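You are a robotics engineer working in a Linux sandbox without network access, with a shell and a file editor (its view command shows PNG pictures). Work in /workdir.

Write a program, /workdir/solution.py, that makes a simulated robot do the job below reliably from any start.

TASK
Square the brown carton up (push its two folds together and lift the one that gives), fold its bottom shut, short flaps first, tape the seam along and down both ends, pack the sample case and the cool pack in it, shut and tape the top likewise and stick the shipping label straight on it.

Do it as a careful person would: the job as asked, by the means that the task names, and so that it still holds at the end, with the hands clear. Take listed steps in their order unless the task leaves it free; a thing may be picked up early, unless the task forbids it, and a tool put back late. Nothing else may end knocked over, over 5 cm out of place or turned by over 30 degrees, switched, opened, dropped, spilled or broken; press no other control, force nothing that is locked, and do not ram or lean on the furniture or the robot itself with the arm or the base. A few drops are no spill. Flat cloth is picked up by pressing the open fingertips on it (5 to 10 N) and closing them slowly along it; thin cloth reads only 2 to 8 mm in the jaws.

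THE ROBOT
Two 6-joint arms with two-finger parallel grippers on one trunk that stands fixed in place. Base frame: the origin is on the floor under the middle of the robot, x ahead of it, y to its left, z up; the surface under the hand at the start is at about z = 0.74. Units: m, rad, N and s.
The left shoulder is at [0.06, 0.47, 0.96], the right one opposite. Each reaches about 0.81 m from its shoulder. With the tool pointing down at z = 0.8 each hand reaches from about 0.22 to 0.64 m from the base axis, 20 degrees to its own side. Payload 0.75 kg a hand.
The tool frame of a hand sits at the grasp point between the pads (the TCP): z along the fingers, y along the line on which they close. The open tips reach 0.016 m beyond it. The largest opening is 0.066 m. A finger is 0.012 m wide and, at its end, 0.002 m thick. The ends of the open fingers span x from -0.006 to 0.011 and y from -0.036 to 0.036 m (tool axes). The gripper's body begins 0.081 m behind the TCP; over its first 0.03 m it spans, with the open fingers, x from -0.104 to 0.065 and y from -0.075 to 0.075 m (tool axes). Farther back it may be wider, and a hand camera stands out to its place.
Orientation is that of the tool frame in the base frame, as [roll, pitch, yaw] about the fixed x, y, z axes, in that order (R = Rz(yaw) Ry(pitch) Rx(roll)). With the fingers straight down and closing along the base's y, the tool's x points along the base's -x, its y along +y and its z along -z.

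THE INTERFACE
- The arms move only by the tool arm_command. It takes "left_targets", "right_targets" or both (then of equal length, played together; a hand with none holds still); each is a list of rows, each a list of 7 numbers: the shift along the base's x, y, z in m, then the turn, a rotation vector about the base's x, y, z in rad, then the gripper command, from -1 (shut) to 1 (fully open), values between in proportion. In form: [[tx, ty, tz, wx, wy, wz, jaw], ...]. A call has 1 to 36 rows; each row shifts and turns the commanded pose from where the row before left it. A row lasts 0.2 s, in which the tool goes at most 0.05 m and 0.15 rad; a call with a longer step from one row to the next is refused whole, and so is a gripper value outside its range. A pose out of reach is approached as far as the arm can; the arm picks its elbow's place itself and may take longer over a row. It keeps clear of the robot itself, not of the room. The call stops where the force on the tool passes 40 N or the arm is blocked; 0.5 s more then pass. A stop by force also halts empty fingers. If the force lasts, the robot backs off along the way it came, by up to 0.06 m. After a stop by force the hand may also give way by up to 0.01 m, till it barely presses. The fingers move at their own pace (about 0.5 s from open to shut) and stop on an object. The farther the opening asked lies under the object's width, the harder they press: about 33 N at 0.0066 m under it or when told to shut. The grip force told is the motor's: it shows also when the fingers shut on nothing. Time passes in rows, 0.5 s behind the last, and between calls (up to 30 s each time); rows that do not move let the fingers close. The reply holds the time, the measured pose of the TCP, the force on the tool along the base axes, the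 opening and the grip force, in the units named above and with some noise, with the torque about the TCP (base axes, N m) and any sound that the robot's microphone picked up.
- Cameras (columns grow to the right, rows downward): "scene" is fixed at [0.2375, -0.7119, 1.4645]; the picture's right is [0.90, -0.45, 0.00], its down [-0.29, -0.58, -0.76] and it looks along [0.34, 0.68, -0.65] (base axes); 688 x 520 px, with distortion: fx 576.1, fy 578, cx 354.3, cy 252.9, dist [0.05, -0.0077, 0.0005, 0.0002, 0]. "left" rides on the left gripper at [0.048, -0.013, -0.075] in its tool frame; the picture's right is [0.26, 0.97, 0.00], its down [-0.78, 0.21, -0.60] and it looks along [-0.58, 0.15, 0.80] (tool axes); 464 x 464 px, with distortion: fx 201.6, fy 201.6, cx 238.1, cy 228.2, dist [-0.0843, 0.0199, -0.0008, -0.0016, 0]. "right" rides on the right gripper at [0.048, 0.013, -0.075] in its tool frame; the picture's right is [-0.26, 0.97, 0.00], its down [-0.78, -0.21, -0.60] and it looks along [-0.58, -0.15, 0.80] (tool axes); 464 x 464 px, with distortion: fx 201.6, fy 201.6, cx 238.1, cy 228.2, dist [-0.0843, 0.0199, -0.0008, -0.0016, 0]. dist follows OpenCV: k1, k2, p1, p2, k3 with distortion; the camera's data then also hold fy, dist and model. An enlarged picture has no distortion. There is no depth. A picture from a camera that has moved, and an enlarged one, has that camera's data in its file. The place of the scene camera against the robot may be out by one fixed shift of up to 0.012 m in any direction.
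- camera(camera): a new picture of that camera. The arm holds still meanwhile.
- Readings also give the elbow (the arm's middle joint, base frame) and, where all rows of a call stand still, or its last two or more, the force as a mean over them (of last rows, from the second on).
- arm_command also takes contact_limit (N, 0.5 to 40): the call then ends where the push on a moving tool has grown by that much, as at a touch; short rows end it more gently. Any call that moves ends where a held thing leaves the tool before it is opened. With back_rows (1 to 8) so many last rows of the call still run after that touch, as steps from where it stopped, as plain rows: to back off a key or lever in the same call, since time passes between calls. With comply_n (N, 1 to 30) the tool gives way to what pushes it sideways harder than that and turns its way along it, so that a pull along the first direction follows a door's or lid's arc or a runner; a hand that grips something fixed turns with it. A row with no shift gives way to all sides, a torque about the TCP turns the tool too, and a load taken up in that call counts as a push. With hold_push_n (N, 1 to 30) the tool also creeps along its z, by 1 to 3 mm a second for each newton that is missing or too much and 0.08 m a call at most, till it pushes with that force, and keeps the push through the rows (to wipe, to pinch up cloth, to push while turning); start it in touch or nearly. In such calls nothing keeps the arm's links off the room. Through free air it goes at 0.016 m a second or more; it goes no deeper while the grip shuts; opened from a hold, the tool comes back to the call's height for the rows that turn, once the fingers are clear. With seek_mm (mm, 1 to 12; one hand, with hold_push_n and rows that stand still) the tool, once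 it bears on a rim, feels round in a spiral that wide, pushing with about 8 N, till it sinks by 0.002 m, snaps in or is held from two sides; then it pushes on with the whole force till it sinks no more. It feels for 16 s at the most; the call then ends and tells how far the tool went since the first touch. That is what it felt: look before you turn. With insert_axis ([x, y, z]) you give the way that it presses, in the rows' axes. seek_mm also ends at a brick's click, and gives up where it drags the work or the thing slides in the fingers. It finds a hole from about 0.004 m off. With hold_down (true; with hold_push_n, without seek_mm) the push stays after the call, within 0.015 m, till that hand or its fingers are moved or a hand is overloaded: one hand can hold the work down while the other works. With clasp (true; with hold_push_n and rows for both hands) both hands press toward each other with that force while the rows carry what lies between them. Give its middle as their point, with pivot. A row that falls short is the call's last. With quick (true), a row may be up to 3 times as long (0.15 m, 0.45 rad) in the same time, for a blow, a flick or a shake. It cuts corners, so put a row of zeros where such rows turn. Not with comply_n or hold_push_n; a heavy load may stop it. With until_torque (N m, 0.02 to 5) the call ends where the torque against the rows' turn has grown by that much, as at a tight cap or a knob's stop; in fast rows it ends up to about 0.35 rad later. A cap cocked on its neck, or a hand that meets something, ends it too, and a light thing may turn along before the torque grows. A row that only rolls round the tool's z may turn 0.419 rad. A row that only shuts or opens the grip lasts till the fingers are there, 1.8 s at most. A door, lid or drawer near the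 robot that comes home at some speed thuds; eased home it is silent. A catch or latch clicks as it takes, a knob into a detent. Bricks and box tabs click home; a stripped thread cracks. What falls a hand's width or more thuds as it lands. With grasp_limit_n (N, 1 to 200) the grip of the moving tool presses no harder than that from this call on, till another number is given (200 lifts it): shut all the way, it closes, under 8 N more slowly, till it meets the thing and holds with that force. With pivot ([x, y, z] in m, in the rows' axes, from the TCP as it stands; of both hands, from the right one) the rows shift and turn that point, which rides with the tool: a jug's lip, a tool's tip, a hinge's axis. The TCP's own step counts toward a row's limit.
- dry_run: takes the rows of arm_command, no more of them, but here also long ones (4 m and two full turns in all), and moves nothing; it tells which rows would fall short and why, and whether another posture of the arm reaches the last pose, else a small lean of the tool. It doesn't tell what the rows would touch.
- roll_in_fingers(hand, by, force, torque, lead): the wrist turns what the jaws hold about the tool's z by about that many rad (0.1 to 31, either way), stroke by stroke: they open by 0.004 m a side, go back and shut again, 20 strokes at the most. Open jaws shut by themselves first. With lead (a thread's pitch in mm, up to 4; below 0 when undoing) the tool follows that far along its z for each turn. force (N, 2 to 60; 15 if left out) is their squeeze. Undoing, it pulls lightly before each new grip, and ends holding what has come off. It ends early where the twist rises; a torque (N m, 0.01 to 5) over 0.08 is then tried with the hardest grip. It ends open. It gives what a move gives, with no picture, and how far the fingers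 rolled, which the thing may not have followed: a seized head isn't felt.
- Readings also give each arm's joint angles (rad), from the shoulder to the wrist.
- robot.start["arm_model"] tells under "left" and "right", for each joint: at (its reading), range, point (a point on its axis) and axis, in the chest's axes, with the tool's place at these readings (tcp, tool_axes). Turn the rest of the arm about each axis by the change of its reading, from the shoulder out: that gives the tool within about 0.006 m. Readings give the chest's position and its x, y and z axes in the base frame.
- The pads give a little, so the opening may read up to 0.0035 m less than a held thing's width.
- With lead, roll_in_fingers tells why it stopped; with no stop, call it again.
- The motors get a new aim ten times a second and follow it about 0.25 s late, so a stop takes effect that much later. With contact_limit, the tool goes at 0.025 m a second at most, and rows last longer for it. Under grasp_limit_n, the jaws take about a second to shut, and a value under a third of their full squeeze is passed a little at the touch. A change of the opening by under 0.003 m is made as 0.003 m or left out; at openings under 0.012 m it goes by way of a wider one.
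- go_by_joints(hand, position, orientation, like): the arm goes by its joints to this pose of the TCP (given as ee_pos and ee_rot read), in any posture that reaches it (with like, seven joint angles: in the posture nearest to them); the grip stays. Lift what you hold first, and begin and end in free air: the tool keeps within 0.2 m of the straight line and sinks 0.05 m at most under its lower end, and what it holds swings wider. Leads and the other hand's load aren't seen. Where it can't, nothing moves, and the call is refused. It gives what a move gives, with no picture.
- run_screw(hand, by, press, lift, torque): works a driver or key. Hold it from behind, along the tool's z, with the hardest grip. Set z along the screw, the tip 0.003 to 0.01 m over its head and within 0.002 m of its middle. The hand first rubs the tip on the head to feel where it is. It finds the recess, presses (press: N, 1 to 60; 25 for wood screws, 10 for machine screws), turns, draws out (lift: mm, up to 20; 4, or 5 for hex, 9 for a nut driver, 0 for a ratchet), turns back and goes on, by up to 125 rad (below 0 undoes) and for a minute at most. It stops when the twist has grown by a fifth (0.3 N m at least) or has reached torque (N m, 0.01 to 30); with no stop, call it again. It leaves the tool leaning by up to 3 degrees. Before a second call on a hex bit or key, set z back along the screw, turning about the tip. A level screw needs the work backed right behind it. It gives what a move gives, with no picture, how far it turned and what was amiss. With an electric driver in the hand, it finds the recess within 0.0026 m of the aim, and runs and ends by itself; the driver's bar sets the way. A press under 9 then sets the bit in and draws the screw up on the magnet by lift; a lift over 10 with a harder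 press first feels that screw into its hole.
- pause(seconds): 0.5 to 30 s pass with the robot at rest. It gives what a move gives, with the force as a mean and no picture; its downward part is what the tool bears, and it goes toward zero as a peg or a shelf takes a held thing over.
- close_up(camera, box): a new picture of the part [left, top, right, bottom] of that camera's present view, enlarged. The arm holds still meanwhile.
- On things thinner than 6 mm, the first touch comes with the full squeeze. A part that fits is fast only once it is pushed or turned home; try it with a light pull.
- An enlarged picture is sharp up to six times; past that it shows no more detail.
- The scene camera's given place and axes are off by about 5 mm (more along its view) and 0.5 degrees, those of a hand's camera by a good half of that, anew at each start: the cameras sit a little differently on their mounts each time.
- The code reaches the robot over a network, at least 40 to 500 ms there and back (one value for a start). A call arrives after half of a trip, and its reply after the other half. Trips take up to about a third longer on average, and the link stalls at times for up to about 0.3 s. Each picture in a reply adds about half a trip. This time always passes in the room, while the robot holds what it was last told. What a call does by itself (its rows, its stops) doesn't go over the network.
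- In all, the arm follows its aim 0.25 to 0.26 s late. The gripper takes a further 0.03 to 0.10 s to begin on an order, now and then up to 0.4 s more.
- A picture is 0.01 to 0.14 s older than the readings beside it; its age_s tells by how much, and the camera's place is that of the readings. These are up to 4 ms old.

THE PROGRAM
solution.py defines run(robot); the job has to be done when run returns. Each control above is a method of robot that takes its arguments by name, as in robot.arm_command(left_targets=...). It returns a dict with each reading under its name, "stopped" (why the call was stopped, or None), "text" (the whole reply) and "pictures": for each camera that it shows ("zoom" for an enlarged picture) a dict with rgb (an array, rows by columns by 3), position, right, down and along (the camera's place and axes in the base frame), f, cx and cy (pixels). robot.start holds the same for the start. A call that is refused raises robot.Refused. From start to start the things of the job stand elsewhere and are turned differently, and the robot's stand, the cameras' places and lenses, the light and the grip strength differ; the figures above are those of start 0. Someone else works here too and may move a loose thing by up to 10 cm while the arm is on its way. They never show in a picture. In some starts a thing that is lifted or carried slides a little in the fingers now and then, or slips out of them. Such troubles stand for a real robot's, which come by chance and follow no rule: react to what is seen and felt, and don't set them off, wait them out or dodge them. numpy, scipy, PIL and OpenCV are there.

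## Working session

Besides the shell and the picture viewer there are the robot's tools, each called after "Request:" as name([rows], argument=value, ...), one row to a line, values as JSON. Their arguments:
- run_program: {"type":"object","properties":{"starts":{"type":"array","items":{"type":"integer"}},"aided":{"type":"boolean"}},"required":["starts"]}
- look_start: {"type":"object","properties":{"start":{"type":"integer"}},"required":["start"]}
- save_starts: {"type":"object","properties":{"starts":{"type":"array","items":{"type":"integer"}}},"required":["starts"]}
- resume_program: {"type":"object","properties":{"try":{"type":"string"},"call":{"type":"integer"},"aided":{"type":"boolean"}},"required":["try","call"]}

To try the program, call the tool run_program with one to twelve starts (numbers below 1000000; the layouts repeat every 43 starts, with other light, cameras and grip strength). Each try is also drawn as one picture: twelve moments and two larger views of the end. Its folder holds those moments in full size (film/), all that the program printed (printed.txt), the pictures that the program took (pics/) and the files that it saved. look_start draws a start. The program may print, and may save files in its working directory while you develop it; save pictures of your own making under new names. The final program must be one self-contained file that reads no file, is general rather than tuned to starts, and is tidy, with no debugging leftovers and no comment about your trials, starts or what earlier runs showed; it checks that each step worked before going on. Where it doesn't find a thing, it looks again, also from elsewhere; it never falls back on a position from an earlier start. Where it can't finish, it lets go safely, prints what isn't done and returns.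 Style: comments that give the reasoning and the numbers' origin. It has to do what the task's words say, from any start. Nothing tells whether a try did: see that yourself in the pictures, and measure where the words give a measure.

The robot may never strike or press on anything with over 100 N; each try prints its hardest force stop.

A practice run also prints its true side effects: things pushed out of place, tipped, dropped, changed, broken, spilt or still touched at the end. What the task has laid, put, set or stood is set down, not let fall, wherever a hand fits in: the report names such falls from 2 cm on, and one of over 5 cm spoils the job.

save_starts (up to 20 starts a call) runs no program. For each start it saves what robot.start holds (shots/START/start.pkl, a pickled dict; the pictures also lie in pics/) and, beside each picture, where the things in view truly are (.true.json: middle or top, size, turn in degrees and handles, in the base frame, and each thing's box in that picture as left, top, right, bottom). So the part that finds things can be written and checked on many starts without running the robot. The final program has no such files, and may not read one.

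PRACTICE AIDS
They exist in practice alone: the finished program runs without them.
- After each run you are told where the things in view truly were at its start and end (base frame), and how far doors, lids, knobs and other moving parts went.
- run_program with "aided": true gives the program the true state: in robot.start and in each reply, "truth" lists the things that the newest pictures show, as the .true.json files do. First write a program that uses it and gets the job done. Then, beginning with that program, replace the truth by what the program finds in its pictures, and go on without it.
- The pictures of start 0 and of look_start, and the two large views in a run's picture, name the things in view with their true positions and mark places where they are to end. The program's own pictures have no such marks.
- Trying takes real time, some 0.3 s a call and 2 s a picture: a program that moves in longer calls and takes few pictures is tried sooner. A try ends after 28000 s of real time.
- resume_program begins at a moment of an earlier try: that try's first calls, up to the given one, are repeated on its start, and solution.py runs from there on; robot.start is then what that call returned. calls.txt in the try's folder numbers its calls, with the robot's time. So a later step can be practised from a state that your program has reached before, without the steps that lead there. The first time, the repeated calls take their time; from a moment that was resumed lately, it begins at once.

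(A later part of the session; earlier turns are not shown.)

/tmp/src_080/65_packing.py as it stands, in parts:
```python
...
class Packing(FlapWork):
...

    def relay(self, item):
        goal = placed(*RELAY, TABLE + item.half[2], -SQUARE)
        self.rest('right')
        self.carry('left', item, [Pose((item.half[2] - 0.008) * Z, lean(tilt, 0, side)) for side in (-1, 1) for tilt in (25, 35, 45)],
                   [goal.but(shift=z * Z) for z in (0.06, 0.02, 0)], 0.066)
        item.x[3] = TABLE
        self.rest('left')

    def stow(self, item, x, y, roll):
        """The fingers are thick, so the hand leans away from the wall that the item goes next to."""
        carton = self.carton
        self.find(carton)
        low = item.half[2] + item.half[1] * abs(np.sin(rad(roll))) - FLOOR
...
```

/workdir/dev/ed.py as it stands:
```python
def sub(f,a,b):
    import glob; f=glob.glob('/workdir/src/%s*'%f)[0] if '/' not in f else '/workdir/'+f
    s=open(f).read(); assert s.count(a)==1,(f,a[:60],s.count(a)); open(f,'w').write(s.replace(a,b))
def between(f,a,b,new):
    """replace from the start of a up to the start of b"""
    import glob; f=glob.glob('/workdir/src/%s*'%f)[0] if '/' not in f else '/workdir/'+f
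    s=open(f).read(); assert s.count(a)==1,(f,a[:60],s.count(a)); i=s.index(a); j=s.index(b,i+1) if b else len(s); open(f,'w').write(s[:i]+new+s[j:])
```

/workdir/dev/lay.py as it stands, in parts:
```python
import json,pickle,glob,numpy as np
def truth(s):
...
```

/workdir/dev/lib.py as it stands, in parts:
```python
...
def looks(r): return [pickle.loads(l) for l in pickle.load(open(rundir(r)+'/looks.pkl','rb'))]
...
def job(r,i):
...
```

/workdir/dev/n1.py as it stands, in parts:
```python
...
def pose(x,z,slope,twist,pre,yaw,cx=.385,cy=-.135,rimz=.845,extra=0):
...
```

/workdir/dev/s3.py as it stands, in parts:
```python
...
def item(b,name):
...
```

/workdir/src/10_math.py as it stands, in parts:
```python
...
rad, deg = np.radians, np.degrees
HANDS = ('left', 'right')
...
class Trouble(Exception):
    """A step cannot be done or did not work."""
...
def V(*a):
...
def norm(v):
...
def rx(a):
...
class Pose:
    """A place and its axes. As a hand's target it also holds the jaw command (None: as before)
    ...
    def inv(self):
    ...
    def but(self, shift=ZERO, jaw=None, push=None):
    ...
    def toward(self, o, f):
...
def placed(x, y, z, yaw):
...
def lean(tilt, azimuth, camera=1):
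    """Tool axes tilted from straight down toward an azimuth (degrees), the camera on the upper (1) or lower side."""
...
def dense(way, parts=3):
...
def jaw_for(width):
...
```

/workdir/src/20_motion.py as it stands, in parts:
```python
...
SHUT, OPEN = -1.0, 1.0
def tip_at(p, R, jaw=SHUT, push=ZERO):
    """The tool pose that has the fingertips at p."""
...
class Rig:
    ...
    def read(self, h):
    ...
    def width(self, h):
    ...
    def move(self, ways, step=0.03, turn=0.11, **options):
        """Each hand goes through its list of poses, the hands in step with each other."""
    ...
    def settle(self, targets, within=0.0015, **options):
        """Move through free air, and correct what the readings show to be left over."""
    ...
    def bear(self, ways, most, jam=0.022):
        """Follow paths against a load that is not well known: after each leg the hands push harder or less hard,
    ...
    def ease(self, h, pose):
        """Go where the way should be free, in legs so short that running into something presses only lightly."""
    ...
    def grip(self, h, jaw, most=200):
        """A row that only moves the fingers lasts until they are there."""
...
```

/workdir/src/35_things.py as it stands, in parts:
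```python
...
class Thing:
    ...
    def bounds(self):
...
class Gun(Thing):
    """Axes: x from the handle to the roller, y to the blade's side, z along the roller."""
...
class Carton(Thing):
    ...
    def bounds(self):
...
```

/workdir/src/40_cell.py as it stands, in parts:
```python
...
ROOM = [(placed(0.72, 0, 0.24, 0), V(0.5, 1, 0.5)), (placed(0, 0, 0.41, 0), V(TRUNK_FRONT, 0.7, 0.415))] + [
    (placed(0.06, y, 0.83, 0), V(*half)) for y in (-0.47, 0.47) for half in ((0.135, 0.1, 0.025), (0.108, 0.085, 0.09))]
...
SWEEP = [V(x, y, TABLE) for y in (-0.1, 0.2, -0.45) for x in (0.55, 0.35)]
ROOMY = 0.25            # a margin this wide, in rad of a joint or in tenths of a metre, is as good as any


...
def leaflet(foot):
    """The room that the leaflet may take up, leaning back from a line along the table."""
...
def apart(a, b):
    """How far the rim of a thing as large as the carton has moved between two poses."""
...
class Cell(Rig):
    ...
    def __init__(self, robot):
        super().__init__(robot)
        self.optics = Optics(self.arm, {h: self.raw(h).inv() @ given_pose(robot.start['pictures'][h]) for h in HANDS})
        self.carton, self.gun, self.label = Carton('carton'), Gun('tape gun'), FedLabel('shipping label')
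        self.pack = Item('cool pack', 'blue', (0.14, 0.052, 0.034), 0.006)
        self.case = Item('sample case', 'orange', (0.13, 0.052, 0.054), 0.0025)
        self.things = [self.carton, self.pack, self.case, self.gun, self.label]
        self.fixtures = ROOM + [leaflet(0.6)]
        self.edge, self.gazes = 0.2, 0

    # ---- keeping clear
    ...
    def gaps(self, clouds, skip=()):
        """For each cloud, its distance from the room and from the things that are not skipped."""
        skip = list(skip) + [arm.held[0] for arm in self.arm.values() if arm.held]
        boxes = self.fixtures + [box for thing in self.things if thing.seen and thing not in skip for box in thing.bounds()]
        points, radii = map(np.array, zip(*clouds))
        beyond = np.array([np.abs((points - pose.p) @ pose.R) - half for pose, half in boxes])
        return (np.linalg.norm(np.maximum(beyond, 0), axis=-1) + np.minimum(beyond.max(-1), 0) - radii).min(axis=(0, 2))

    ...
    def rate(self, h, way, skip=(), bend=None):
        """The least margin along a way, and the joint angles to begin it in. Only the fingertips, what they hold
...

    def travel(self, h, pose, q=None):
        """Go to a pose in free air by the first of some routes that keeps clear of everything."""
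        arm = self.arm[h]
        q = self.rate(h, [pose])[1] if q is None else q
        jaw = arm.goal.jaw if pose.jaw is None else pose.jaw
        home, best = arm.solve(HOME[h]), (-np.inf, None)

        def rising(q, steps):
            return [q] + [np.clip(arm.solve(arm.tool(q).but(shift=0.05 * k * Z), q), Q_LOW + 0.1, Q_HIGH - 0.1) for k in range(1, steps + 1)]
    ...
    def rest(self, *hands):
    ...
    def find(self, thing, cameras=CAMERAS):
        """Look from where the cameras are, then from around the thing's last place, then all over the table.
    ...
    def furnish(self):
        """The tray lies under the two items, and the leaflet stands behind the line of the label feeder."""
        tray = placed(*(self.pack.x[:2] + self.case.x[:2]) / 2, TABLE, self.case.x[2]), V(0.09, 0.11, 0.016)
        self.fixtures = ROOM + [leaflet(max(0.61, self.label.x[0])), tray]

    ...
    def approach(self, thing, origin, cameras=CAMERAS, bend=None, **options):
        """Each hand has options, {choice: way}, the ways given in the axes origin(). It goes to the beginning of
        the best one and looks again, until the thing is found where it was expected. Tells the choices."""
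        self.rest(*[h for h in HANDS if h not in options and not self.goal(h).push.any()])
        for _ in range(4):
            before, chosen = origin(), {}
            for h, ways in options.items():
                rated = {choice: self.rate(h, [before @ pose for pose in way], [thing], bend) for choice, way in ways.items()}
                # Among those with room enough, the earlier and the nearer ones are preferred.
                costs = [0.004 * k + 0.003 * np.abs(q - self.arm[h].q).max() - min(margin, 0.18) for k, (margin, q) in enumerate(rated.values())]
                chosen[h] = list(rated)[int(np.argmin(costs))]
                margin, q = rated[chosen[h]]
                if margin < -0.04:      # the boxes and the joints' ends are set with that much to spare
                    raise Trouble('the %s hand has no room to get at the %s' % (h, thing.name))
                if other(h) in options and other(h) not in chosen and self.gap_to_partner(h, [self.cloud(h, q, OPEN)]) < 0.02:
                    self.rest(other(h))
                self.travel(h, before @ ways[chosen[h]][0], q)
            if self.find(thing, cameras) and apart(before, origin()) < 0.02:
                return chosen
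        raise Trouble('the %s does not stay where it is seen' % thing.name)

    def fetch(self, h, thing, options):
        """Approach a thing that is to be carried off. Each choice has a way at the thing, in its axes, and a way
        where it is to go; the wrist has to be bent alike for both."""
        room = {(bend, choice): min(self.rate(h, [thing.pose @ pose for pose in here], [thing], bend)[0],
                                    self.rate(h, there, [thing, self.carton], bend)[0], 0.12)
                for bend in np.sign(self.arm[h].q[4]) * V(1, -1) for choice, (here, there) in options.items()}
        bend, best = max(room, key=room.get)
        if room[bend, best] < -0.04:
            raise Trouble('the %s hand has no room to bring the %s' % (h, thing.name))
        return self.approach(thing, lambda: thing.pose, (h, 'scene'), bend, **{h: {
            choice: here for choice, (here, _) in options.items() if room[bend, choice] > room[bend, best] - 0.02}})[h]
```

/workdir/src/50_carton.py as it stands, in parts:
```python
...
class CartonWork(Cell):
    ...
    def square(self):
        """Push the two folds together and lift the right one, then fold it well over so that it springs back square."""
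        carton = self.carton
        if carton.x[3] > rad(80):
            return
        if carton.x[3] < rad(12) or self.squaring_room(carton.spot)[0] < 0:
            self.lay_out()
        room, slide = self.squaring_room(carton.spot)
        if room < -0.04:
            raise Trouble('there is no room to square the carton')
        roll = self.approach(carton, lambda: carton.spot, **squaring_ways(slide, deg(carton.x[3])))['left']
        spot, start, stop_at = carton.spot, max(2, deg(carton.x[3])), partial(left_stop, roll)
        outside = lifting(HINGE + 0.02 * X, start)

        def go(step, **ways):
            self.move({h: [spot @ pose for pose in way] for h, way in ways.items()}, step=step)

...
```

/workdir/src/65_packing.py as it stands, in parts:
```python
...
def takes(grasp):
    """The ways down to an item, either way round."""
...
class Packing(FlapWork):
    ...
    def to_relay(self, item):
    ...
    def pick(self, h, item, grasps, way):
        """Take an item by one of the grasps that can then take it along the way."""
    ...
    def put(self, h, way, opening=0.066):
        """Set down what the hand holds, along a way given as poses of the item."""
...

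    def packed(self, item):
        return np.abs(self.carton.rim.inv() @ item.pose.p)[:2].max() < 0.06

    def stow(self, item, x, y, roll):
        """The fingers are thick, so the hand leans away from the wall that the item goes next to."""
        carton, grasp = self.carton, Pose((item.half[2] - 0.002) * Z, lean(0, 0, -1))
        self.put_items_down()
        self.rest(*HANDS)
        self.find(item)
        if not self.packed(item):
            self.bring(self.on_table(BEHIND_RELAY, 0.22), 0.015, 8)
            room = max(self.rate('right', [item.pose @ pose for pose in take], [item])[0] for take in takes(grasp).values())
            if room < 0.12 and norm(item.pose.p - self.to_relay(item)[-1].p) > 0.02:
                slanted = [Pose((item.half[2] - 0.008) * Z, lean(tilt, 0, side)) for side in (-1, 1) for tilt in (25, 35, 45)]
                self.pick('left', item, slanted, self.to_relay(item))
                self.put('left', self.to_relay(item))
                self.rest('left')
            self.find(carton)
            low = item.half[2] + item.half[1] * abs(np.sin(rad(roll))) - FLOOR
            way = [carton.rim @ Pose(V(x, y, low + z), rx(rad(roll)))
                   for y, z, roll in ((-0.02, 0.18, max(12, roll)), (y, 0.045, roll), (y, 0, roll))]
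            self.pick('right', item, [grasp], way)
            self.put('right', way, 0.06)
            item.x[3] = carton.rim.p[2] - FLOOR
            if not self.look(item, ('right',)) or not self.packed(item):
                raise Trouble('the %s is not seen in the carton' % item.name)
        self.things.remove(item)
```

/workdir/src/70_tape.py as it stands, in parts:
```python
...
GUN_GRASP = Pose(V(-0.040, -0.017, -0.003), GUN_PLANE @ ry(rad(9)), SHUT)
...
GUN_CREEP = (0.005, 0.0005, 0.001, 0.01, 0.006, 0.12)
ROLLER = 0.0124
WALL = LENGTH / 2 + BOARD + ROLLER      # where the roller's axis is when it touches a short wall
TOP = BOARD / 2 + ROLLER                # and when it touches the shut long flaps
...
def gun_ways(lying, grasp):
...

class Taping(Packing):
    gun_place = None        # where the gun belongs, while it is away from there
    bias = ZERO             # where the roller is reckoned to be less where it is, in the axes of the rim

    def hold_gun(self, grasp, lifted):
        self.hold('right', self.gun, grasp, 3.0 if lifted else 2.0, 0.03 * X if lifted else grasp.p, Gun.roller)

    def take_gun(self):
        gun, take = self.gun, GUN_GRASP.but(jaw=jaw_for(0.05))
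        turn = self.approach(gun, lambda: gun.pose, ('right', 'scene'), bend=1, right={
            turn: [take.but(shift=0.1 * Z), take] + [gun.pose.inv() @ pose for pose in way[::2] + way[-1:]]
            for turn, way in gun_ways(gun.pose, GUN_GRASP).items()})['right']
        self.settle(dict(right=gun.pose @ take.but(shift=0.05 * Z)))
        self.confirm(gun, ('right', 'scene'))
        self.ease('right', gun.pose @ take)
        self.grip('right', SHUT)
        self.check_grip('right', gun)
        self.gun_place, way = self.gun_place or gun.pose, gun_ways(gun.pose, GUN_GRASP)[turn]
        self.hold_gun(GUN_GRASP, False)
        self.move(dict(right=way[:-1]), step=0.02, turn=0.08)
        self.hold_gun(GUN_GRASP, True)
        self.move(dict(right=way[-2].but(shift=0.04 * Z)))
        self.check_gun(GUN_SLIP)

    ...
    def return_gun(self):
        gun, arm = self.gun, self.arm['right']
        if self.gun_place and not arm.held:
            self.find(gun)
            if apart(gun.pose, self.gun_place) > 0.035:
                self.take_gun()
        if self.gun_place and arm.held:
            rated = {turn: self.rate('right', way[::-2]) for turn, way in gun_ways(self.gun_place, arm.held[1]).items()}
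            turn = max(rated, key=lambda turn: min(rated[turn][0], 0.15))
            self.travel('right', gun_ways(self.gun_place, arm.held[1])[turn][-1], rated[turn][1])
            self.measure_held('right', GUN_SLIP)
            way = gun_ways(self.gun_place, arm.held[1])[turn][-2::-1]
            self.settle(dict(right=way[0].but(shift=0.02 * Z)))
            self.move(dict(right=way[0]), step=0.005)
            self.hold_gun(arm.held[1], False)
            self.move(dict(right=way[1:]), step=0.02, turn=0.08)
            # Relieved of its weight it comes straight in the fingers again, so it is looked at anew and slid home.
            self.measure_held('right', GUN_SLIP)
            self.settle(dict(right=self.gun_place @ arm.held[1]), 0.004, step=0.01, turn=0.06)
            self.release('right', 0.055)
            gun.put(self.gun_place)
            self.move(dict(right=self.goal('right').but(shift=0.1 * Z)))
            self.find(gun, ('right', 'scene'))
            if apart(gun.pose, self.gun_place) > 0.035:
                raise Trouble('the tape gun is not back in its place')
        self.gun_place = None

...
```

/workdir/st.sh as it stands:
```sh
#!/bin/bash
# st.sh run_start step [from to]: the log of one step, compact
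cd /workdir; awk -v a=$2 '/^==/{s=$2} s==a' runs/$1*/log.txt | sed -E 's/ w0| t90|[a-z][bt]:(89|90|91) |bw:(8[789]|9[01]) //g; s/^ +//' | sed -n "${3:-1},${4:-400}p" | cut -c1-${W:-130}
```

```bash
cd /workdir && W=170 ./st.sh 096_start2062 5 | head -48; echo; W=170 ./st.sh 096_start2024 6 | head -30; python3 - <<'E'
exec(open('/workdir/dev/lib.py').read())
for r in ('096_start2062','096_start2024'):
    l=[l for l in looks(r) if l['thing'].name=='tape gun'][-1]
    print(r,l['n'],l['thing'].x,l['T']['red tape gun'], [p[:2] for p in l['pictures']])
    print({k:(v['centre'],v.get('size'),v.get('yaw')) for k,v in l['T'].items() if 'flap' not in k and 'wall' not in k})
    b=job(r,5); print(b.edge,b.fixtures[-2][0].p,b.label.x)
E
```

```text
== 5 tape the bottom (call 178, t 286, real 768)
[182] saw tape gun rs 0.94/196 [411 -501] 0 e[4 -1 0] 0.2
approach {'r': (-30, 25)}
[183] mv |r[370 -518 817] e[-2 1 1] F[1 0 2] w50 C[380 -210 864] y-2 bb:53 fb:50 lb:93 rb:93 
[184] mv |r[372 -519 815] e[0 -1 -1] F[-4 0 2] w50 C[380 -210 864] y-2 bb:53 fb:50 lb:93 rb:93 
[186] saw tape gun rs 0.88/213 [411 -501] 0 e[4 -1 0] 0.3
[187] mv |r[372 -518 807] e[1 0 1] F[1 0 2] w50 C[380 -210 864] y-2 bb:53 fb:50 lb:93 rb:93 
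[188] mv |r[370 -518 795] e[-1 0 -1] F[1 0 1] w50 C[380 -210 864] y-2 bb:53 fb:50 lb:93 rb:93 
[189] mv |r[370 -519 785] e[-1 -1 -1] F[1 0 2] w50 C[380 -210 864] y-2 bb:53 fb:50 lb:93 rb:93 
[190] mv |r[371 -519 775] e[0 -1 -1] F[0 0 2] w50 C[380 -210 864] y-2 bb:53 fb:50 lb:93 rb:93 
[191] mv |r[369 -519 764] e[-2 -1 -2] F[0 0 2] w50 C[380 -210 864] y-2 bb:53 fb:50 lb:93 rb:93 
[192] mv |r[369 -519 764] e[-2 -1 -2] F[1 -1 2] w50 C[380 -210 864] y-2 bb:53 fb:50 lb:93 rb:93 
[193] mv |r[371 -518 765] e[0 1 -1] F[-2 0 -2] w50 C[380 -210 864] y-2 bb:53 fb:50 lb:93 rb:93 
[194] mv |r[371 -518 766] e[0 1 0] F[2 0 0] w22 C[380 -210 864] y-2 bb:53 fb:50 lb:93 rb:93 
[195] mv est[172 -434 -152] s46 true[235 -477 -187] s85 o-58/-21 T0.02 w8 
STOP 196 stopped in row 1 (right hand): the held thing left the tool; the commanded pose is now the measured one
Could not tape the bottom: stopped in row 1 (right hand): the held thing left the tool; the commanded pose is now the measured one.
RETRY 196 [0.25 0.25 0.25 0.25]
[196]  |l[304 174 1035] e[0 0 0] F[2 -1 0] w66 |r[450 -506 902] e[0 0 0] F[0 0 1] C[380 -210 864] y-2 bb:53 fb:50 lb:93 rb:93 
[209] saw carton slrlr 0.89/445 [389 -139] -2 [88 86 86 52 50] e[4 -3 -1] -0.1 | bb:53 fb:50 lb:93 rb:93 
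[209] saw carton slrlr 0.89/445 [390 -138] -2 [88 86 88 52 50] e[5 -2 -1] -0.1 | bb:53 fb:50 lb:93 rb:93 
[209] saw carton slrlr 0.89/443 [390 -138] -2 [88 86 88 52 50] e[5 -2 -1] -0.1 | bb:53 fb:50 lb:93 rb:93 
[209] saw carton slrlr 0.89/443 [390 -138] -2 [88 86 88 52 50] e[5 -2 -1] -0.1 | bb:53 fb:50 lb:93 rb:93 
MOVED tape gun [219 9]
JUMP tape gun [225 7]
[212] saw tape gun rs 0.00/0 0.92/154 [636 -494] -96 e[6 -2 0] 0.3
Could not tape the bottom: the right hand has no room to get at the tape gun.
RETRY 212 [-0.32 -0.58 -0.32 -0.32]
[212]  |l[313 176 1041] e[1 1 4] F[0 -2 -2] w66 |r[371 -516 866] e[0 0 0] F[1 1 2] w50 C[380 -210 864] y-2 bb:53 fb:50 lb:93 rb:93 
[224] saw carton slrlr 0.84/423 [389 -139] -2 [87 86 86 52 51] e[4 -3 -1] -0.2 | bb:53 fb:50 lb:93 rb:93 
[224] saw carton slrlr 0.84/423 [390 -139] -2 [87 86 87 52 51] e[5 -3 -1] -0.2 | bb:53 fb:50 lb:93 rb:93 
[224] saw carton slrlr 0.84/423 [390 -139] -2 [87 86 87 52 51] e[5 -3 -1] -0.2 | bb:53 fb:50 lb:93 rb:93 
[224] saw carton slrlr 0.84/423 [390 -139] -2 [87 86 87 52 51] e[5 -3 -1] -0.2 | bb:53 fb:50 lb:93 rb:93 
Could not tape the bottom: the right hand has no room to get at the tape gun.
RETRY 224 [-0.32 -0.58 -0.32 -0.32]
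[224]  |l[309 172 1041] e[0 0 2] F[1 -1 -2] w66 |r[307 -355 1035] e[0 0 0] F[3 2 2] w66 C[380 -210 864] y-2 bb:53 fb:50 lb:93 rb:93 
[234] saw carton slrlr 0.87/434 [390 -139] -2 [87 86 86 52 51] e[5 -3 -1] -0.1 | bb:53 fb:50 lb:93 rb:93 
[234] saw carton slrlr 0.87/429 [390 -139] -2 [87 86 87 52 51] e[5 -3 -1] -0.1 | bb:53 fb:50 lb:93 rb:93 
[234] saw carton slrlr 0.87/430 [390 -139] -2 [87 86 88 52 50] e[5 -3 -1] -0.1 | bb:53 fb:50 lb:93 rb:93 
[234] saw carton slrlr 0.87/430 [390 -139] -2 [87 86 88 52 50] e[5 -3 -1] -0.1 | bb:53 fb:50 lb:93 rb:93 
Could not tape the bottom: the right hand has no room to get at the tape gun.
RETRY 234 [-0.32 -0.58 -0.32 -0.32]
[234]  |l[307 175 1034] e[-1 0 -1] F[3 -4 1] w66 |r[310 -354 1035] e[0 0 0] F[-3 -2 -2] w66 C[380 -210 864] y-2 bb:53 fb:50 lb:93 rb:93 
[244] saw carton slrlr 0.86/433 [390 -139] -2 [88 86 86 51 50] e[5 -3 -1] -0.1 | bb:53 fb:50 lb:93 rb:93 
[244] saw carton slrlr 0.86/433 [390 -139] -2 [87 86 88 51 50] e[5 -3 -1] -0.1 | bb:53 fb:50 lb:93 rb:93 
[244] saw carton slrlr 0.86/433 [390 -139] -2 [88 86 88 51 50] e[5 -3 -1] -0.1 | bb:53 fb:50 lb:93 rb:93 
[244] saw carton slrlr 0.86/432 [390 -139] -2 [87 86 88 51 50] e[5 -3 -1] -0.1 | bb:53 fb:50 lb:93 rb:93 
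[247] saw tape gun slr 0.91/145 [636 -496] -95 e[6 -4 0] 0.7

== 6 lay the tape gun aside (call 313, t 439, real 1167)
STOP 314 stopped in row 17 (right hand): the held thing left the tool; the commanded pose is now the measured one
[314] heard: thud
Could not lay the tape gun aside: stopped in row 17 (right hand): the held thing left the tool; the commanded pose is now the measured one.
RETRY 314 [0.02 0.25 0.25 0.25]
[314]  |l[308 174 1037] e[0 0 0] F[2 -2 2] w66 |r[467 -434 1036] e[0 0 0] F[0 0 0] C[388 -203 864] y-3 bt:1 lb:92 
[327] saw carton slrlr 0.89/407 [397 -132] -3 [87 90 90 90 90] e[2 -3 -1] -0.1 | bt:1 lb:92 
[327] saw carton slrlr 0.90/399 [397 -131] -3 [87 90 90 87 87] e[2 -2 -1] -0.1 | bt:1 lb:92 
[327] saw carton slrlr 0.90/399 [397 -131] -3 [87 90 90 87 87] e[2 -2 -1] -0.1 | bt:1 lb:92 
[327] saw carton slrlr 0.81/386 [397 -131] -3 [88 90 90 86 68] e[2 -2 -1] -0.2 | bt:1 lb:92 
MOVED tape gun [226 300]
JUMP tape gun [229 297]
[330] saw tape gun slr 0.00/0 0.92/151 [670 -197] -89 e[3 -3 0] 0.5
Could not lay the tape gun aside: the right hand has no room to get at the tape gun.
RETRY 330 [-0.6  -1.71 -1.41 -1.08]
[330]  |l[311 177 1041] e[1 1 5] F[0 0 -3] w66 |r[309 -355 1040] e[0 0 0] F[1 0 -3] w66 C[388 -203 864] y-3 bt:1 lb:92 
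[340] saw carton slrlr 0.91/388 [397 -132] -3 [87 90 90 90 90] e[2 -3 -1] -0.2 | bt:1 lb:92 
[340] saw carton slrlr 0.92/380 [397 -132] -3 [88 90 87 87 89] e[2 -3 -1] -0.2 | bt:1 lb:92 
[340] saw carton slrlr 0.91/379 [397 -133] -3 [88 90 87 87 90] e[2 -4 -1] -0.2 | bt:1 lb:92 
[340] saw carton slrlr 0.80/366 [397 -133] -3 [88 90 90 86 66] e[2 -4 -1] -0.2 | bt:1 lb:92 
[343] saw tape gun slr 0.92/151 [671 -198] -89 e[4 -4 0] 0.6
Could not lay the tape gun aside: the right hand has no room to get at the tape gun.
RETRY 343 [-0.6  -1.71 -1.41 -1.08]
[343]  |l[310 172 1041] e[1 -1 4] F[1 -1 -1] w66 |r[309 -354 1036] e[0 0 0] F[3 2 2] w66 C[388 -203 864] y-3 bt:1 lb:92 
[353] saw carton slrlr 0.87/401 [397 -132] -3 [87 90 90 90 90] e[2 -3 -1] -0.1 | bt:1 lb:92 
[353] saw carton slrlr 0.86/394 [397 -132] -3 [87 90 90 86 89] e[2 -3 -1] -0.1 | bt:1 lb:92 
[353] saw carton slrlr 0.86/394 [397 -132] -3 [87 90 90 86 89] e[2 -3 -1] -0.1 | bt:1 lb:92 
[353] saw carton slrlr 0.81/384 [397 -132] -3 [87 90 88 63 83] e[2 -3 -1] -0.1 | bt:1 lb:92 
[356] saw tape gun slr 0.91/148 [671 -197] -89 e[4 -3 0] 0.6
Could not lay the tape gun aside: the right hand has no room to get at the tape gun.
096_start2062 247 [ 0.64 -0.5  -1.66] {'name': 'red tape gun', 'centre': [0.63, -0.492, 0.769], 'size': [0.307, 0.125, 0.058], 'yaw': -96.0, 'tilt': 0, 'foot_top_z': [0.74, 0.798], 'handles': [[0.622, -0.397, 0.769]]} [('scene', 245), ('left', 246), ('right', 247)]Traceback (most recent call last):
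  File "<stdin>", line 5, in <module>
KeyError: 'centre'
```

```bash
cd /workdir && ls runs/096_start2062/film/ | head -20; python3 sheet.py 2 750 $(ls runs/096_start2062/pics/*scene.png | tail -1) $(ls runs/096_start2024/pics/*scene.png | tail -1) $(ls runs/096_start2025/pics/*scene.png | tail -1) $(ls runs/096_start2025/pics/*right.png | tail -1)
```

```text
00_0s.png
01_41s.png
02_65s.png
03_93s.png
04_130s.png
05_172s.png
06_219s.png
07_286s.png
08_349s.png
09_382s.png
10_397s.png
11_420s.png
```

View /workdir/pics/s.png

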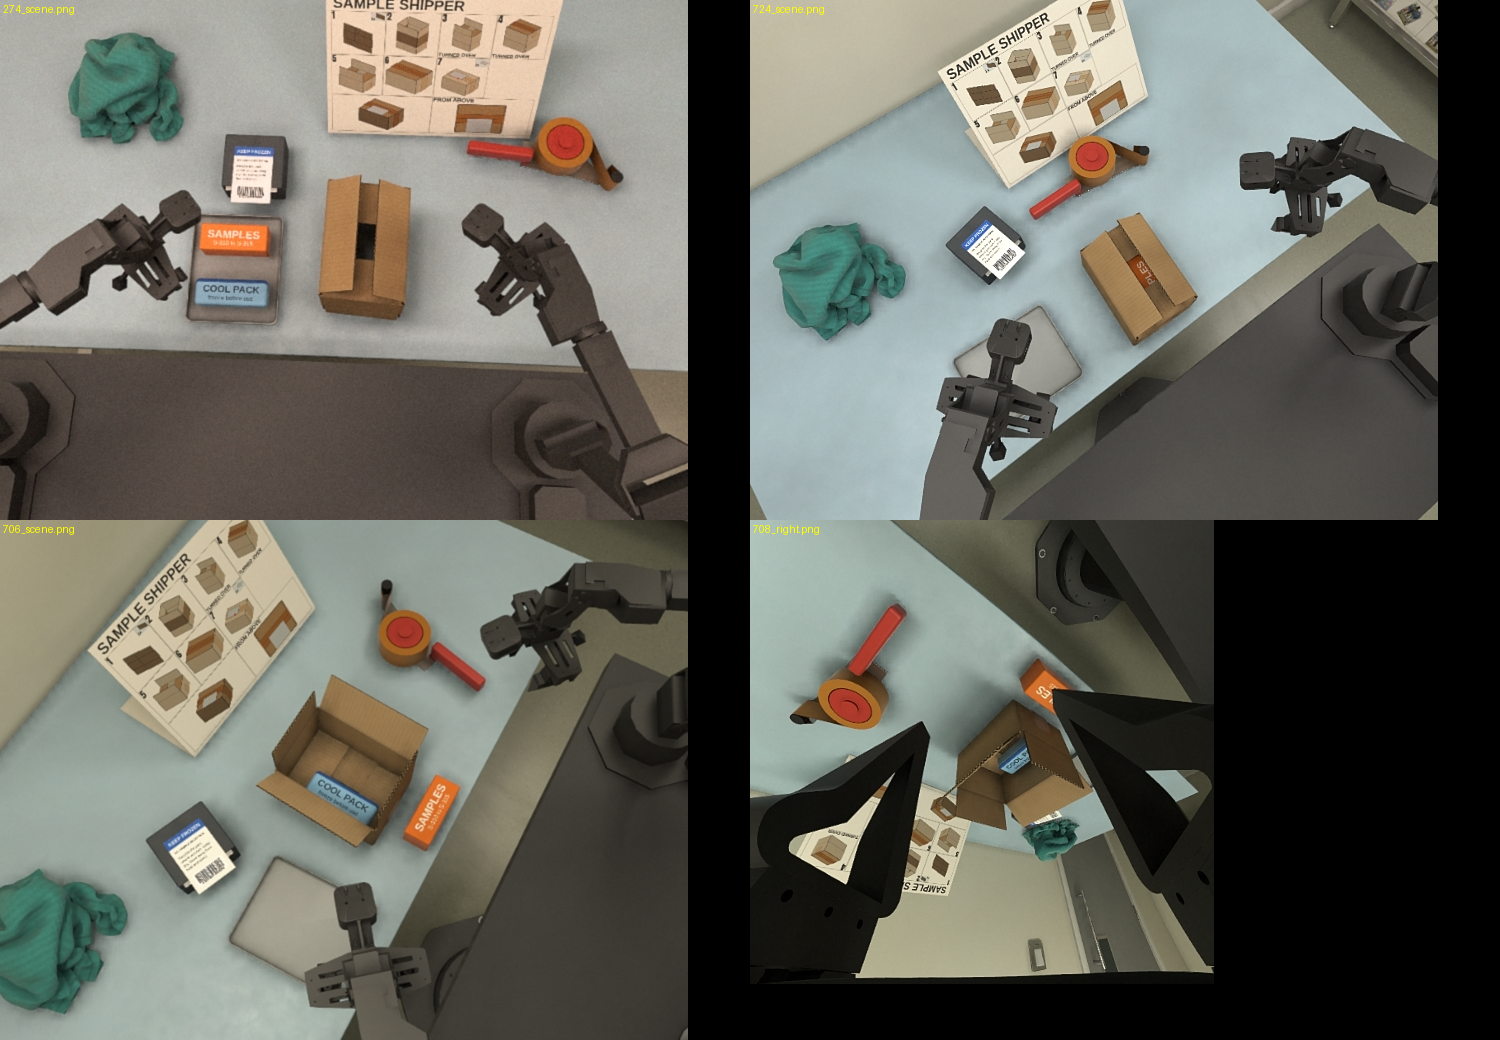

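```bash
cd /workdir && for r in runs/0[789]*; do [ -f $r/log.txt ] || continue; n=$(grep -c "^==" $r/log.txt); a=$(awk '/^==/{s=$2} /MOVED|heard: thud|not in the|slipped out/{print s":"$0}' $r/log.txt | cut -c1-70 | sed -E 's/ +/ /g; s/Could not [a-z ]*://' | uniq | head -4 | tr '\n' ';'); [ $n -ge 6 ] && echo "$(basename $r) n$n $a"; done | sed 's/_start/_/' | cut -c1-230
```

```text
074_302 n7 
075_302 n8 15:TROUBLE 357 the sample case is not in the right hand [0.15 0.15 0.1;
076_302 n6 
077_302 n7 
080_1002 n12 
080_1003 n16 15:TROUBLE 337 the sample case is not in the right hand [0.25 0.25 0.2;
080_1024 n12 
082_1002 n6 
082_1010 n9 
082_1024 n7 6: [346] heard: thud;6: MOVED tape gun [-194 285];6: MOVED tape gun [305 127];
082_1052 n18 
084_1079 n11 10: [531] heard: thud, thud;10: MOVED cool pack [62 -28];
084_1085 n16 15: MOVED shipping label [-30 100];
084_1088 n14 13: MOVED tape gun [42 26];13: the tape gun has slipped out of its plane.;
084_1089 n13 
084_1096 n6 5: the tape gun has slipped out of its plane;
084_1109 n12 
085_1077 n14 
085_1079 n18 
085_1085 n18 
085_1088 n18 
085_1089 n18 
085_1096 n6 5: the tape gun has slipped out of its plane;5: MOVED tape gun [-31 91];
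085_1104 n6 5: the tape gun is not in the right hand.;5: MOVED tape gun [52 100];5: the tape gun has slipped out of its plane;
085_1109 n18 
092_1075 n18 
092_1080 n18 
092_1083 n18 
092_1096 n18 5: the tape gun is not in the right hand.;5: MOVED tape gun [-30 31];
092_1097 n18 
092_1098 n18 
092_1104 n18 5: the tape gun has slipped out of its plane;
092_1112 n18 
093_1081 n18 
093_1082 n18 
093_1084 n18 
093_1087 n18 
093_1090 n8 
093_1114 n18 
093_1117 n18 
095_1090 n18 
095_1094 n14 
095_1100 n14 
095_1101 n18 13: the tape gun is not in the right hand.;13: MOVED tape gun [-5 31];
095_1102 n18 
095_1105 n18 
095_1107 n18 
095_1108 n18 
095_1111 n18 
096_1094 n18 
096_1100 n18 
096_2022 n18 
096_2023 n18 
096_2024 n14 6: [314] heard: thud;6: MOVED tape gun [226 300];
096_2025 n12 11: MOVED sample case [26 -47];
096_2031 n18 
096_2059 n18 
096_2061 n18 
096_2062 n6 5: MOVED tape gun [219 9];
```

```bash
cd /workdir; cat src/10_math.py | sed -n 1,140p; cat dev/dry.py; cat rs.sh
```

```text
import re
from contextlib import suppress
from functools import partial
from itertools import product

import cv2
import numpy as np
from scipy.linalg import block_diag
from scipy.spatial.distance import cdist
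from scipy.spatial.transform import Rotation

rad, deg = np.radians, np.degrees
HANDS = ('left', 'right')
TABLE = 0.74


class Trouble(Exception):
    """A step cannot be done or did not work."""


# ---------------------------------------------------------------- geometry

def V(*a):
    return np.array(a, float)


X, Y, Z = np.eye(3)
ZERO = V(0, 0, 0)


def norm(v):
    return float(np.linalg.norm(v))


def unit(v):
    return np.asarray(v, float) / np.linalg.norm(v)


def rot(v):
    return cv2.Rodrigues(np.asarray(v, float))[0]


def rotvec(R):
    return Rotation.from_matrix(R).as_rotvec()


def rx(a):
    return rot(a * X)


def ry(a):
    return rot(a * Y)


def rz(a):
    return rot(a * Z)


def wrap(a, period=2 * np.pi):
    return (a + period / 2) % period - period / 2


def frame(z, x=None, y=None):
    """Axes with the given z, and x (or y) as near to the given one as possible."""
    z = unit(z)
    if x is None:
        x = np.cross(y, z)
    x = unit(x - z * (x @ z))
    return np.column_stack([x, np.cross(z, x), z])


class Pose:
    """A place and its axes. As a hand's target it also holds the jaw command (None: as before)
    and the force with which the hand is to push."""

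    def __init__(self, p, R, jaw=None, push=ZERO):
        self.p, self.R, self.jaw, self.push = np.asarray(p, float), R, jaw, push

    def __matmul__(self, o):
        if isinstance(o, Pose):
            return Pose(self.p + self.R @ o.p, self.R @ o.R, o.jaw, self.R @ o.push)
        return self.p + np.asarray(o, float) @ self.R.T

    def inv(self):
        return Pose(-self.R.T @ self.p, self.R.T)

    def but(self, shift=ZERO, jaw=None, push=None):
        return Pose(self.p + shift, self.R, self.jaw if jaw is None else jaw, self.push if push is None else push)

    def toward(self, o, f):
        return Pose(self.p + f * (o.p - self.p), rot(f * rotvec(o.R @ self.R.T)) @ self.R, o.jaw,
                    self.push + f * (o.push - self.push))

    @property
    def yaw(self):
        return float(np.arctan2(self.R[1, 0], self.R[0, 0]))


def placed(x, y, z, yaw):
    return Pose(V(x, y, z), rz(yaw))


def nudged(d):
    """A small shift and turn, given as six numbers."""
    return Pose(d[:3], rot(d[3:]))


def lean(tilt, azimuth, camera=1):
    """Tool axes tilted from straight down toward an azimuth (degrees), the camera on the upper (1) or lower side."""
    return rz(rad(azimuth)) @ ry(np.pi - rad(tilt)) @ rz(np.pi * (camera > 0))


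def dense(way, parts=3):
    return [a.toward(b, k / parts) for a, b in zip(way, way[1:]) for k in range(parts)] + [way[-1]]


def jaw_for(width):
    return 2 * width / 0.066 - 1


"""planning check without physics: python3 dev/dry.py [layouts]"""
exec(open('/workdir/dev/lib.py').read())
import traceback,os
KNOWN={4:{'brown carton':dict(centre=[.477,-.159],yaw=-106),'red tape gun':dict(centre=[.538,-.477],yaw=-17)},10:{'brown carton':dict(centre=[.45,-.08],yaw=-100)},13:{'red tape gun':dict(centre=[.439,-.53],yaw=-22)},17:{'red tape gun':dict(centre=[.491,-.506],yaw=-14)}}
try: KNOWN.update(pickle.load(open('/workdir/dev/known.pkl','rb')))
except FileNotFoundError: pass
EDGES=pickle.load(open("/workdir/dev/edges.pkl","rb"))
class Robot:
    class Refused(Exception): pass
    def __init__(s,st): s.start=st
class Dry(Job):
    def __init__(s,n):
        super().__init__(Robot(shot(n))); T={**truth(n),**KNOWN.get(n,{})}; c=T['brown carton']; s.layout=n; s.notes=[]; s.calls=0; s.flips=0
        T.setdefault('red tape gun',dict(centre=[c['centre'][0]+.04,c['centre'][1]-.372],yaw=0))
        for th,k in ((s.carton,'brown carton'),(s.gun,'red tape gun'),(s.label,'shipping label'),(s.case,'sample case'),(s.pack,'cool pack')):
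            th.x[:3]=*T[k]['centre'][:2],rad(T[k]['yaw']+90*(th is s.label)); th.seen=True
        if os.environ.get('SEED'):
            g=np.random.default_rng(int(os.environ['SEED'])*100+n); common=g.uniform(-.007,.007,2)
            for th in s.things: th.x[:3]+=np.r_[common+g.uniform(-.003,.003,2),g.uniform(-.015,.015)]
    def call(s,name,**k): s.calls+=1; s.flips+=name=='go_by_joints'; return dict(stopped=None,text='')
    def joints(s,h): return s.arm[h].q if s.arm[h].q is not None else super().joints(h)
    def read(s,h):
        T=s.arm[h].tool(s.arm[h].q); f=sys._getframe(2)
        if h=='right' and f.f_code.co_name=='meet_fold' and f.f_locals.get('x',1)<-.004: return T.but(shift=s.carton.spot.R@X*.006)
        return T
    def width(s,h): return .022 if getattr(s,'last',None) is s.gun else .051
    def heard(s,x): return True
    def twist(s,h):
        x=(s.carton.rim.inv()@(s.goal(h)@s.arm[h].point))[0]-s.bias[0]
        return 0 if abs(x)>WALL else -np.sign(x)*(1 if s.goal(h).push.any() else .2)
    def check_grip(s,*a): pass
    def view(s,name): s.calls+=1; return s
    def measure(s,*a,**k): return True
    def measure_held(s,*a,**k): return True
    def see_label(s,e,*a): return None if e.p[0]>.5 else e
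    def taped(s,*a,**k): return True
    def survey(s):
        s.rest(*HANDS); s.edge=EDGES[s.layout]; s.furnish()
    def travel(s,h,pose,q=None):
        if q is not None and getattr(s,'rated',.25)<.1 and sys._getframe(1).f_code.co_name!='approach': s.notes.append('(%d)'%(100*s.rated))
        super().travel(h,pose,q)
    def rate(s,*a):
        r=super().rate(*a); s.rated=r[0]; return r
    def swing(s,h,qs,jaw):
        a=s.arm[h]
        if a.held and a.held[0] is s.gun:
            t=max(abs(np.cross(a.tool(q).R@a.load[1],Z)@a.tool(q).R[:,1]) for q in qs)
            if t>.032: s.notes.append('TQ%d'%(1e3*t))
        return super().swing(h,qs,jaw)
    def drag(s,spot,x): s.notes.append('drag%s%d'%((1e3*(spot.p-s.carton.spot.p)[:2]).round(),deg(spot.yaw-s.carton.spot.yaw))); super().drag(spot,x)
    def move(s,ways,**k):
        super().move(ways,**k); g=s.gap_to_partner('left',[s.cloud('left',s.arm['left'].q,s.goal('left').jaw)])[0]
        s.near=min(getattr(s,'near',1),g)
    def feel(s,poses,*a): s.move(poses); return {h:0. for h in poses}
    def approach(s,thing,origin,cameras=CAMERAS,bend=None,**o):
        s.last=thing
        try: c=super().approach(thing,origin,cameras,bend,**o)
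        except Trouble:
            s.notes.append('!'+' '.join('%.2f'%max(s.rate(h,[origin()@p for p in w],[thing],bend)[0] for w in o[h].values()) for h in o)); raise
        m=[100*s.rate(h,[origin()@p for p in o[h][k]],[thing],bend)[0] for h,k in c.items()]
        if min(m)<7.5: s.notes.append('/'.join('%d'%x for x in m))
        return c
def dry(n):
    b=Dry(n); t0=time.time()
    for what,step,*a in b.steps()[:int(os.environ.get('N',99))]:
        k=len(b.notes)
        try: b.near=1; step(*a); b.notes+=['arms%d'%(1e3*b.near)]*int(b.near<.012); b.notes+=['<'+what[:8]+'>']*(len(b.notes)>k)
        except Trouble as e: b.notes.append('TROUBLE %s: %s'%(what,e)); break
    return '%d: '%n+' '.join(b.notes) if b.notes else ''
if __name__=='__main__':
    from multiprocessing import Pool
    with Pool(2) as P:
        for l in P.imap(dry,[int(a) for a in sys.argv[1:]] or range(43)): l and print(l,flush=True)
def explain(b,h,way,skip=()):
    m,q=Job.rate(b,h,way,skip); arm=b.arm[h]; print('rate %.2f'%m)
    for p in way:
        q=arm.solve(p,q); P,r=b.cloud(h,q,-1 if p.jaw is None else p.jaw,False); names=['table','trunk','foot','foot','foot','foot','back','tray'][:len(b.fixtures)]; boxes=list(b.fixtures)
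        for t in b.things:
            for x in t.bounds(): boxes.append(x); names.append(t.name)
        g=[]
        for K,half in boxes:
            d=np.abs((P-K.p)@K.R)-half; d=np.linalg.norm(np.maximum(d,0),axis=1)+np.minimum(d.max(1),0)-r; g.append((d.min(),d.argmin()))
        print(np.round(p.p,3),np.round(q,2),[(names[k],int(1e3*g[k][0]),int(g[k][1])) for k in np.argsort([x[0] for x in g])[:2]])
def upto(n,i):
    b=Dry(n)
    for what,step,*a in b.steps()[:i]: step(*a)
    return b
#!/bin/bash
# rs.sh run step until [verbose steps]: build for a resume and print the call number
cd /workdir; R=$(basename runs/$1*); echo "RESUME=('$R',$2); UNTIL=$3; VERBOSE=($4,)" | sed 's/(,)/()/' > dev/cur.py; ./mk.sh dev/cur.py $5
grep -h "^== $2 " runs/$R/log.txt | tail -1; echo $R
```

```bash
cd /workdir && cat > /tmp/e.py <<'E'
exec(open('/workdir/dev/ed.py').read())
sub('40',"""ROOMY = 0.25            # a margin this wide, in rad of a joint or in tenths of a metre, is as good as any
""","""# Margins are in rad of a joint or in tenths of a metre. A roomy one is as good as any; the boxes and the joints'
# ends are set with a little to spare, so a tight one still does.
ROOMY, TIGHT = 0.25, -0.04
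""")
sub('40',"""if margin < -0.04:      # the boxes and the joints' ends are set with that much to spare""","""if margin < TIGHT:""")
sub('40',"""if room[bend, best] < -0.04:""","""if room[bend, best] < TIGHT:""")
sub('50',"""if room < -0.04:""","""if room < TIGHT:""")
sub('40',"""        self.fixtures = ROOM + [leaflet(0.6)]
        self.edge, self.gazes = 0.2, 0
""","""        self.fixtures, self.edge, self.gazes = ROOM, 0.2, 0
""")
sub('40',"""        boxes = self.fixtures + [box for thing in self.things if thing.seen and thing not in skip for box in thing.bounds()]
""","""        # The leaflet stands behind the line of the label feeder, and behind the gun should that have rolled so far.
        boxes = self.fixtures + [leaflet(max(0.61, self.label.x[0], self.gun.x[0] + 0.02))]
        boxes += [box for thing in self.things if thing.seen and thing not in skip for box in thing.bounds()]
""")
sub('40',"""        \"\"\"The tray lies under the two items, and the leaflet stands behind the line of the label feeder.\"\"\"
""","""        \"\"\"The tray lies under the two items.\"\"\"
""")
sub('40',"""ROOM + [leaflet(max(0.61, self.label.x[0])), tray]""","""ROOM + [tray]""")
sub('40',"""    def travel(self, h, pose, q=None):""","""    def room_at(self, h, thing, ways, bend=None):
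        \"\"\"The margin on the best of some ways, given in the axes of a thing.\"\"\"
        return max(self.rate(h, [thing.pose @ pose for pose in way], [thing], bend)[0] for way in ways)

    def travel(self, h, pose, q=None):""")

sub('70',"""ROLLER = 0.0124
""","""GUN_SPOT = placed(0.45, -0.47, Gun.level, 0)        # straight ahead of the right shoulder
ROLLER = 0.0124
""")
sub('70',"""class Taping(Packing):
""","""def towing_grasps():
    \"\"\"Across either end of the lying gun's handle, leaning along it and sideways as far as the table allows.\"\"\"
    for roll, (u, tilt), side in product((0, 20, -20, 35, -35), ((-0.05, 0), (-0.05, 30), (-0.125, 0), (-0.125, 40), (-0.125, -30)), (-1, 1)):
        R = rx(rad(roll)) @ lean(tilt, 0, side)
        yield Pose(V(u, -0.017, 0) - 0.004 * R[:, 2], R, jaw_for(0.048))


class Taping(Packing):
""")
between('70',"    def take_gun(self):","        self.settle(dict(right=gun.pose @ take.but(shift=0.05 * Z)))",'''    def towing_route(self, goal):
        """Poses 4 cm apart that take the lying gun past the other things: straight, or else along the table first."""
        here = self.gun.pose
        outline = V(*[middle + V(a, b, 0) * half for middle, half in Gun.boxes for a, b in product((-1, 0, 1), repeat=2)])
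        lanes = [here.p[0]] + [max(here.p[0] - back, goal.p[0]) for back in (0.05, 0.1)]
        routes = [[here, goal]] + [[here] + [Pose(p, here.R) for p in (V(x, *goal.p[1:]), goal.p)] + [goal] for x in lanes]
        routes = [[here] + [pose for a, b in zip(route, route[1:]) for pose in dense([a, b], int(apart(a, b) / 0.04) + 1)[1:]]
                  for route in routes]
        return min(routes, key=lambda route: np.sum(
            0.001 + np.maximum(0, 0.015 - self.gaps([(pose @ outline, np.zeros(len(outline))) for pose in route], [self.gun]))))

    def tow_gun(self):
        """Dropped, the gun may roll to where it cannot be stood up. It is slid back, each time as far as one grip allows."""
        gun, goal = self.gun, self.gun_place or GUN_SPOT
        for _ in range(5):
            if apart(gun.pose, goal) < 0.035:
                return
            route, grasps = self.towing_route(goal), list(towing_grasps())
            for share, enough in ((1, 0.05), (0.7, 0.05), (0.4, 0.02), (0.2, 0)):
                part = route[1:2 + int(share * len(route))]
                ways = {k: [take.but(shift=-0.07 * take.R[:, 2]), take] + [gun.pose.inv() @ pose @ take for pose in part[::-2][::-1]]
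                        for k, take in enumerate(grasps)}
                if self.room_at('right', gun, ways.values()) > enough:
                    break
            back, take = ways[self.approach(gun, lambda: gun.pose, ('right', 'scene'), right=ways)['right']][:2]
            self.settle(dict(right=gun.pose @ back.toward(take, 0.4)))
            self.ease('right', gun.pose @ take)
            self.grip('right', SHUT, 20)
            if self.width('right') < 0.015:
                raise Trouble("the tape gun's handle is not between the fingers")
            self.bear(dict(right=[pose @ take.but(shift=0.002 * Z, jaw=SHUT) for pose in part]), 4, jam=0.03)
            gun.put(part[-1])
            self.grip('right', take.jaw)
            self.move(dict(right=gun.pose @ back), step=0.015)
            self.find(gun, ('right', 'scene'))
        raise Trouble('the tape gun cannot be got back to its place')

    def take_gun(self):
        gun, take = self.gun, GUN_GRASP.but(jaw=jaw_for(0.05))

        def ways():
            return {turn: [take.but(shift=0.1 * Z), take] + [gun.pose.inv() @ pose for pose in way[::2] + way[-1:]]
                    for turn, way in gun_ways(gun.pose, GUN_GRASP).items()}

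        if self.gun_place:      # it has left the hand
            self.find(gun)
        if self.room_at('right', gun, ways().values(), 1) < TIGHT or self.gun_place and apart(gun.pose, self.gun_place) > 0.1:
            self.tow_gun()
        turn = self.approach(gun, lambda: gun.pose, ('right', 'scene'), bend=1, right=ways())['right']
''')
sub('70',"""            if apart(gun.pose, self.gun_place) > 0.035:
                self.take_gun()
""","""            self.tow_gun()
""")

between('65',"            room = max(self.rate(","            self.find(carton)",'''            if self.room_at('right', item, takes(grasp).values()) < 0.12 and norm(item.pose.p - self.to_relay(item)[-1].p) > 0.02:
                self.relay(item)
''')
sub('65',"""    def packed(self, item):""",'''    def relay(self, item):
        """The left hand leans along the item to reach far. If it lies close to the carton, the right one leans across it."""
        top = item.half[2] * Z
        grasps = dict(left=[Pose(top - 0.008 * Z, lean(tilt, 0, side)) for side in (-1, 1) for tilt in (25, 35, 45)],
                      right=[tip_at(top - 0.017 * Z, rx(rad(roll)) @ lean(tilt, 0, -1)) for tilt in (0, 25) for roll in (0, 15, -15)])
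        for h in HANDS:
            if self.room_at(h, item, [way for grasp in grasps[h] for way in takes(grasp).values()]) > TIGHT:
                self.pick(h, item, grasps[h], self.to_relay(item))
                self.put(h, self.to_relay(item))
                return self.rest(h)

    def packed(self, item):''')
E
python3 /tmp/e.py; grep -n "fixtures" src/*.py dev/*.py | cut -c1-140; sed -n 55,90p src/65_packing.py
```

```text
src/40_cell.py:57:        self.fixtures, self.edge, self.gazes = ROOM, 0.2, 0
src/40_cell.py:78:        boxes = self.fixtures + [leaflet(max(0.61, self.label.x[0], self.gun.x[0] + 0.02))]
src/40_cell.py:282:        self.fixtures = ROOM + [tray]
dev/dry.py:77:        q=arm.solve(p,q); P,r=b.cloud(h,q,-1 if p.jaw is None else p.jaw,False); names=['table','trunk','foot','foot','foot','
                self.put(h, self.to_relay(arm.held[0]))

    def relay(self, item):
        """The left hand leans along the item to reach far. If it lies close to the carton, the right one leans across it."""
        top = item.half[2] * Z
        grasps = dict(left=[Pose(top - 0.008 * Z, lean(tilt, 0, side)) for side in (-1, 1) for tilt in (25, 35, 45)],
                      right=[tip_at(top - 0.017 * Z, rx(rad(roll)) @ lean(tilt, 0, -1)) for tilt in (0, 25) for roll in (0, 15, -15)])
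        for h in HANDS:
            if self.room_at(h, item, [way for grasp in grasps[h] for way in takes(grasp).values()]) > TIGHT:
                self.pick(h, item, grasps[h], self.to_relay(item))
                self.put(h, self.to_relay(item))
                return self.rest(h)

    def packed(self, item):
        return np.abs(self.carton.rim.inv() @ item.pose.p)[:2].max() < 0.06

    def stow(self, item, x, y, roll):
        """The fingers are thick, so the hand leans away from the wall that the item goes next to."""
        carton, grasp = self.carton, Pose((item.half[2] - 0.002) * Z, lean(0, 0, -1))
        self.put_items_down()
        self.rest(*HANDS)
        self.find(item)
        if not self.packed(item):
            self.bring(self.on_table(BEHIND_RELAY, 0.22), 0.015, 8)
            if self.room_at('right', item, takes(grasp).values()) < 0.12 and norm(item.pose.p - self.to_relay(item)[-1].p) > 0.02:
                self.relay(item)
            self.find(carton)
            low = item.half[2] + item.half[1] * abs(np.sin(rad(roll))) - FLOOR
            way = [carton.rim @ Pose(V(x, y, low + z), rx(rad(roll)))
                   for y, z, roll in ((-0.02, 0.18, max(12, roll)), (y, 0.045, roll), (y, 0, roll))]
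            self.pick('right', item, [grasp], way)
            self.put('right', way, 0.06)
            item.x[3] = carton.rim.p[2] - FLOOR
            if not self.look(item, ('right',)) or not self.packed(item):
                raise Trouble('the %s is not seen in the carton' % item.name)
        self.things.remove(item)
```

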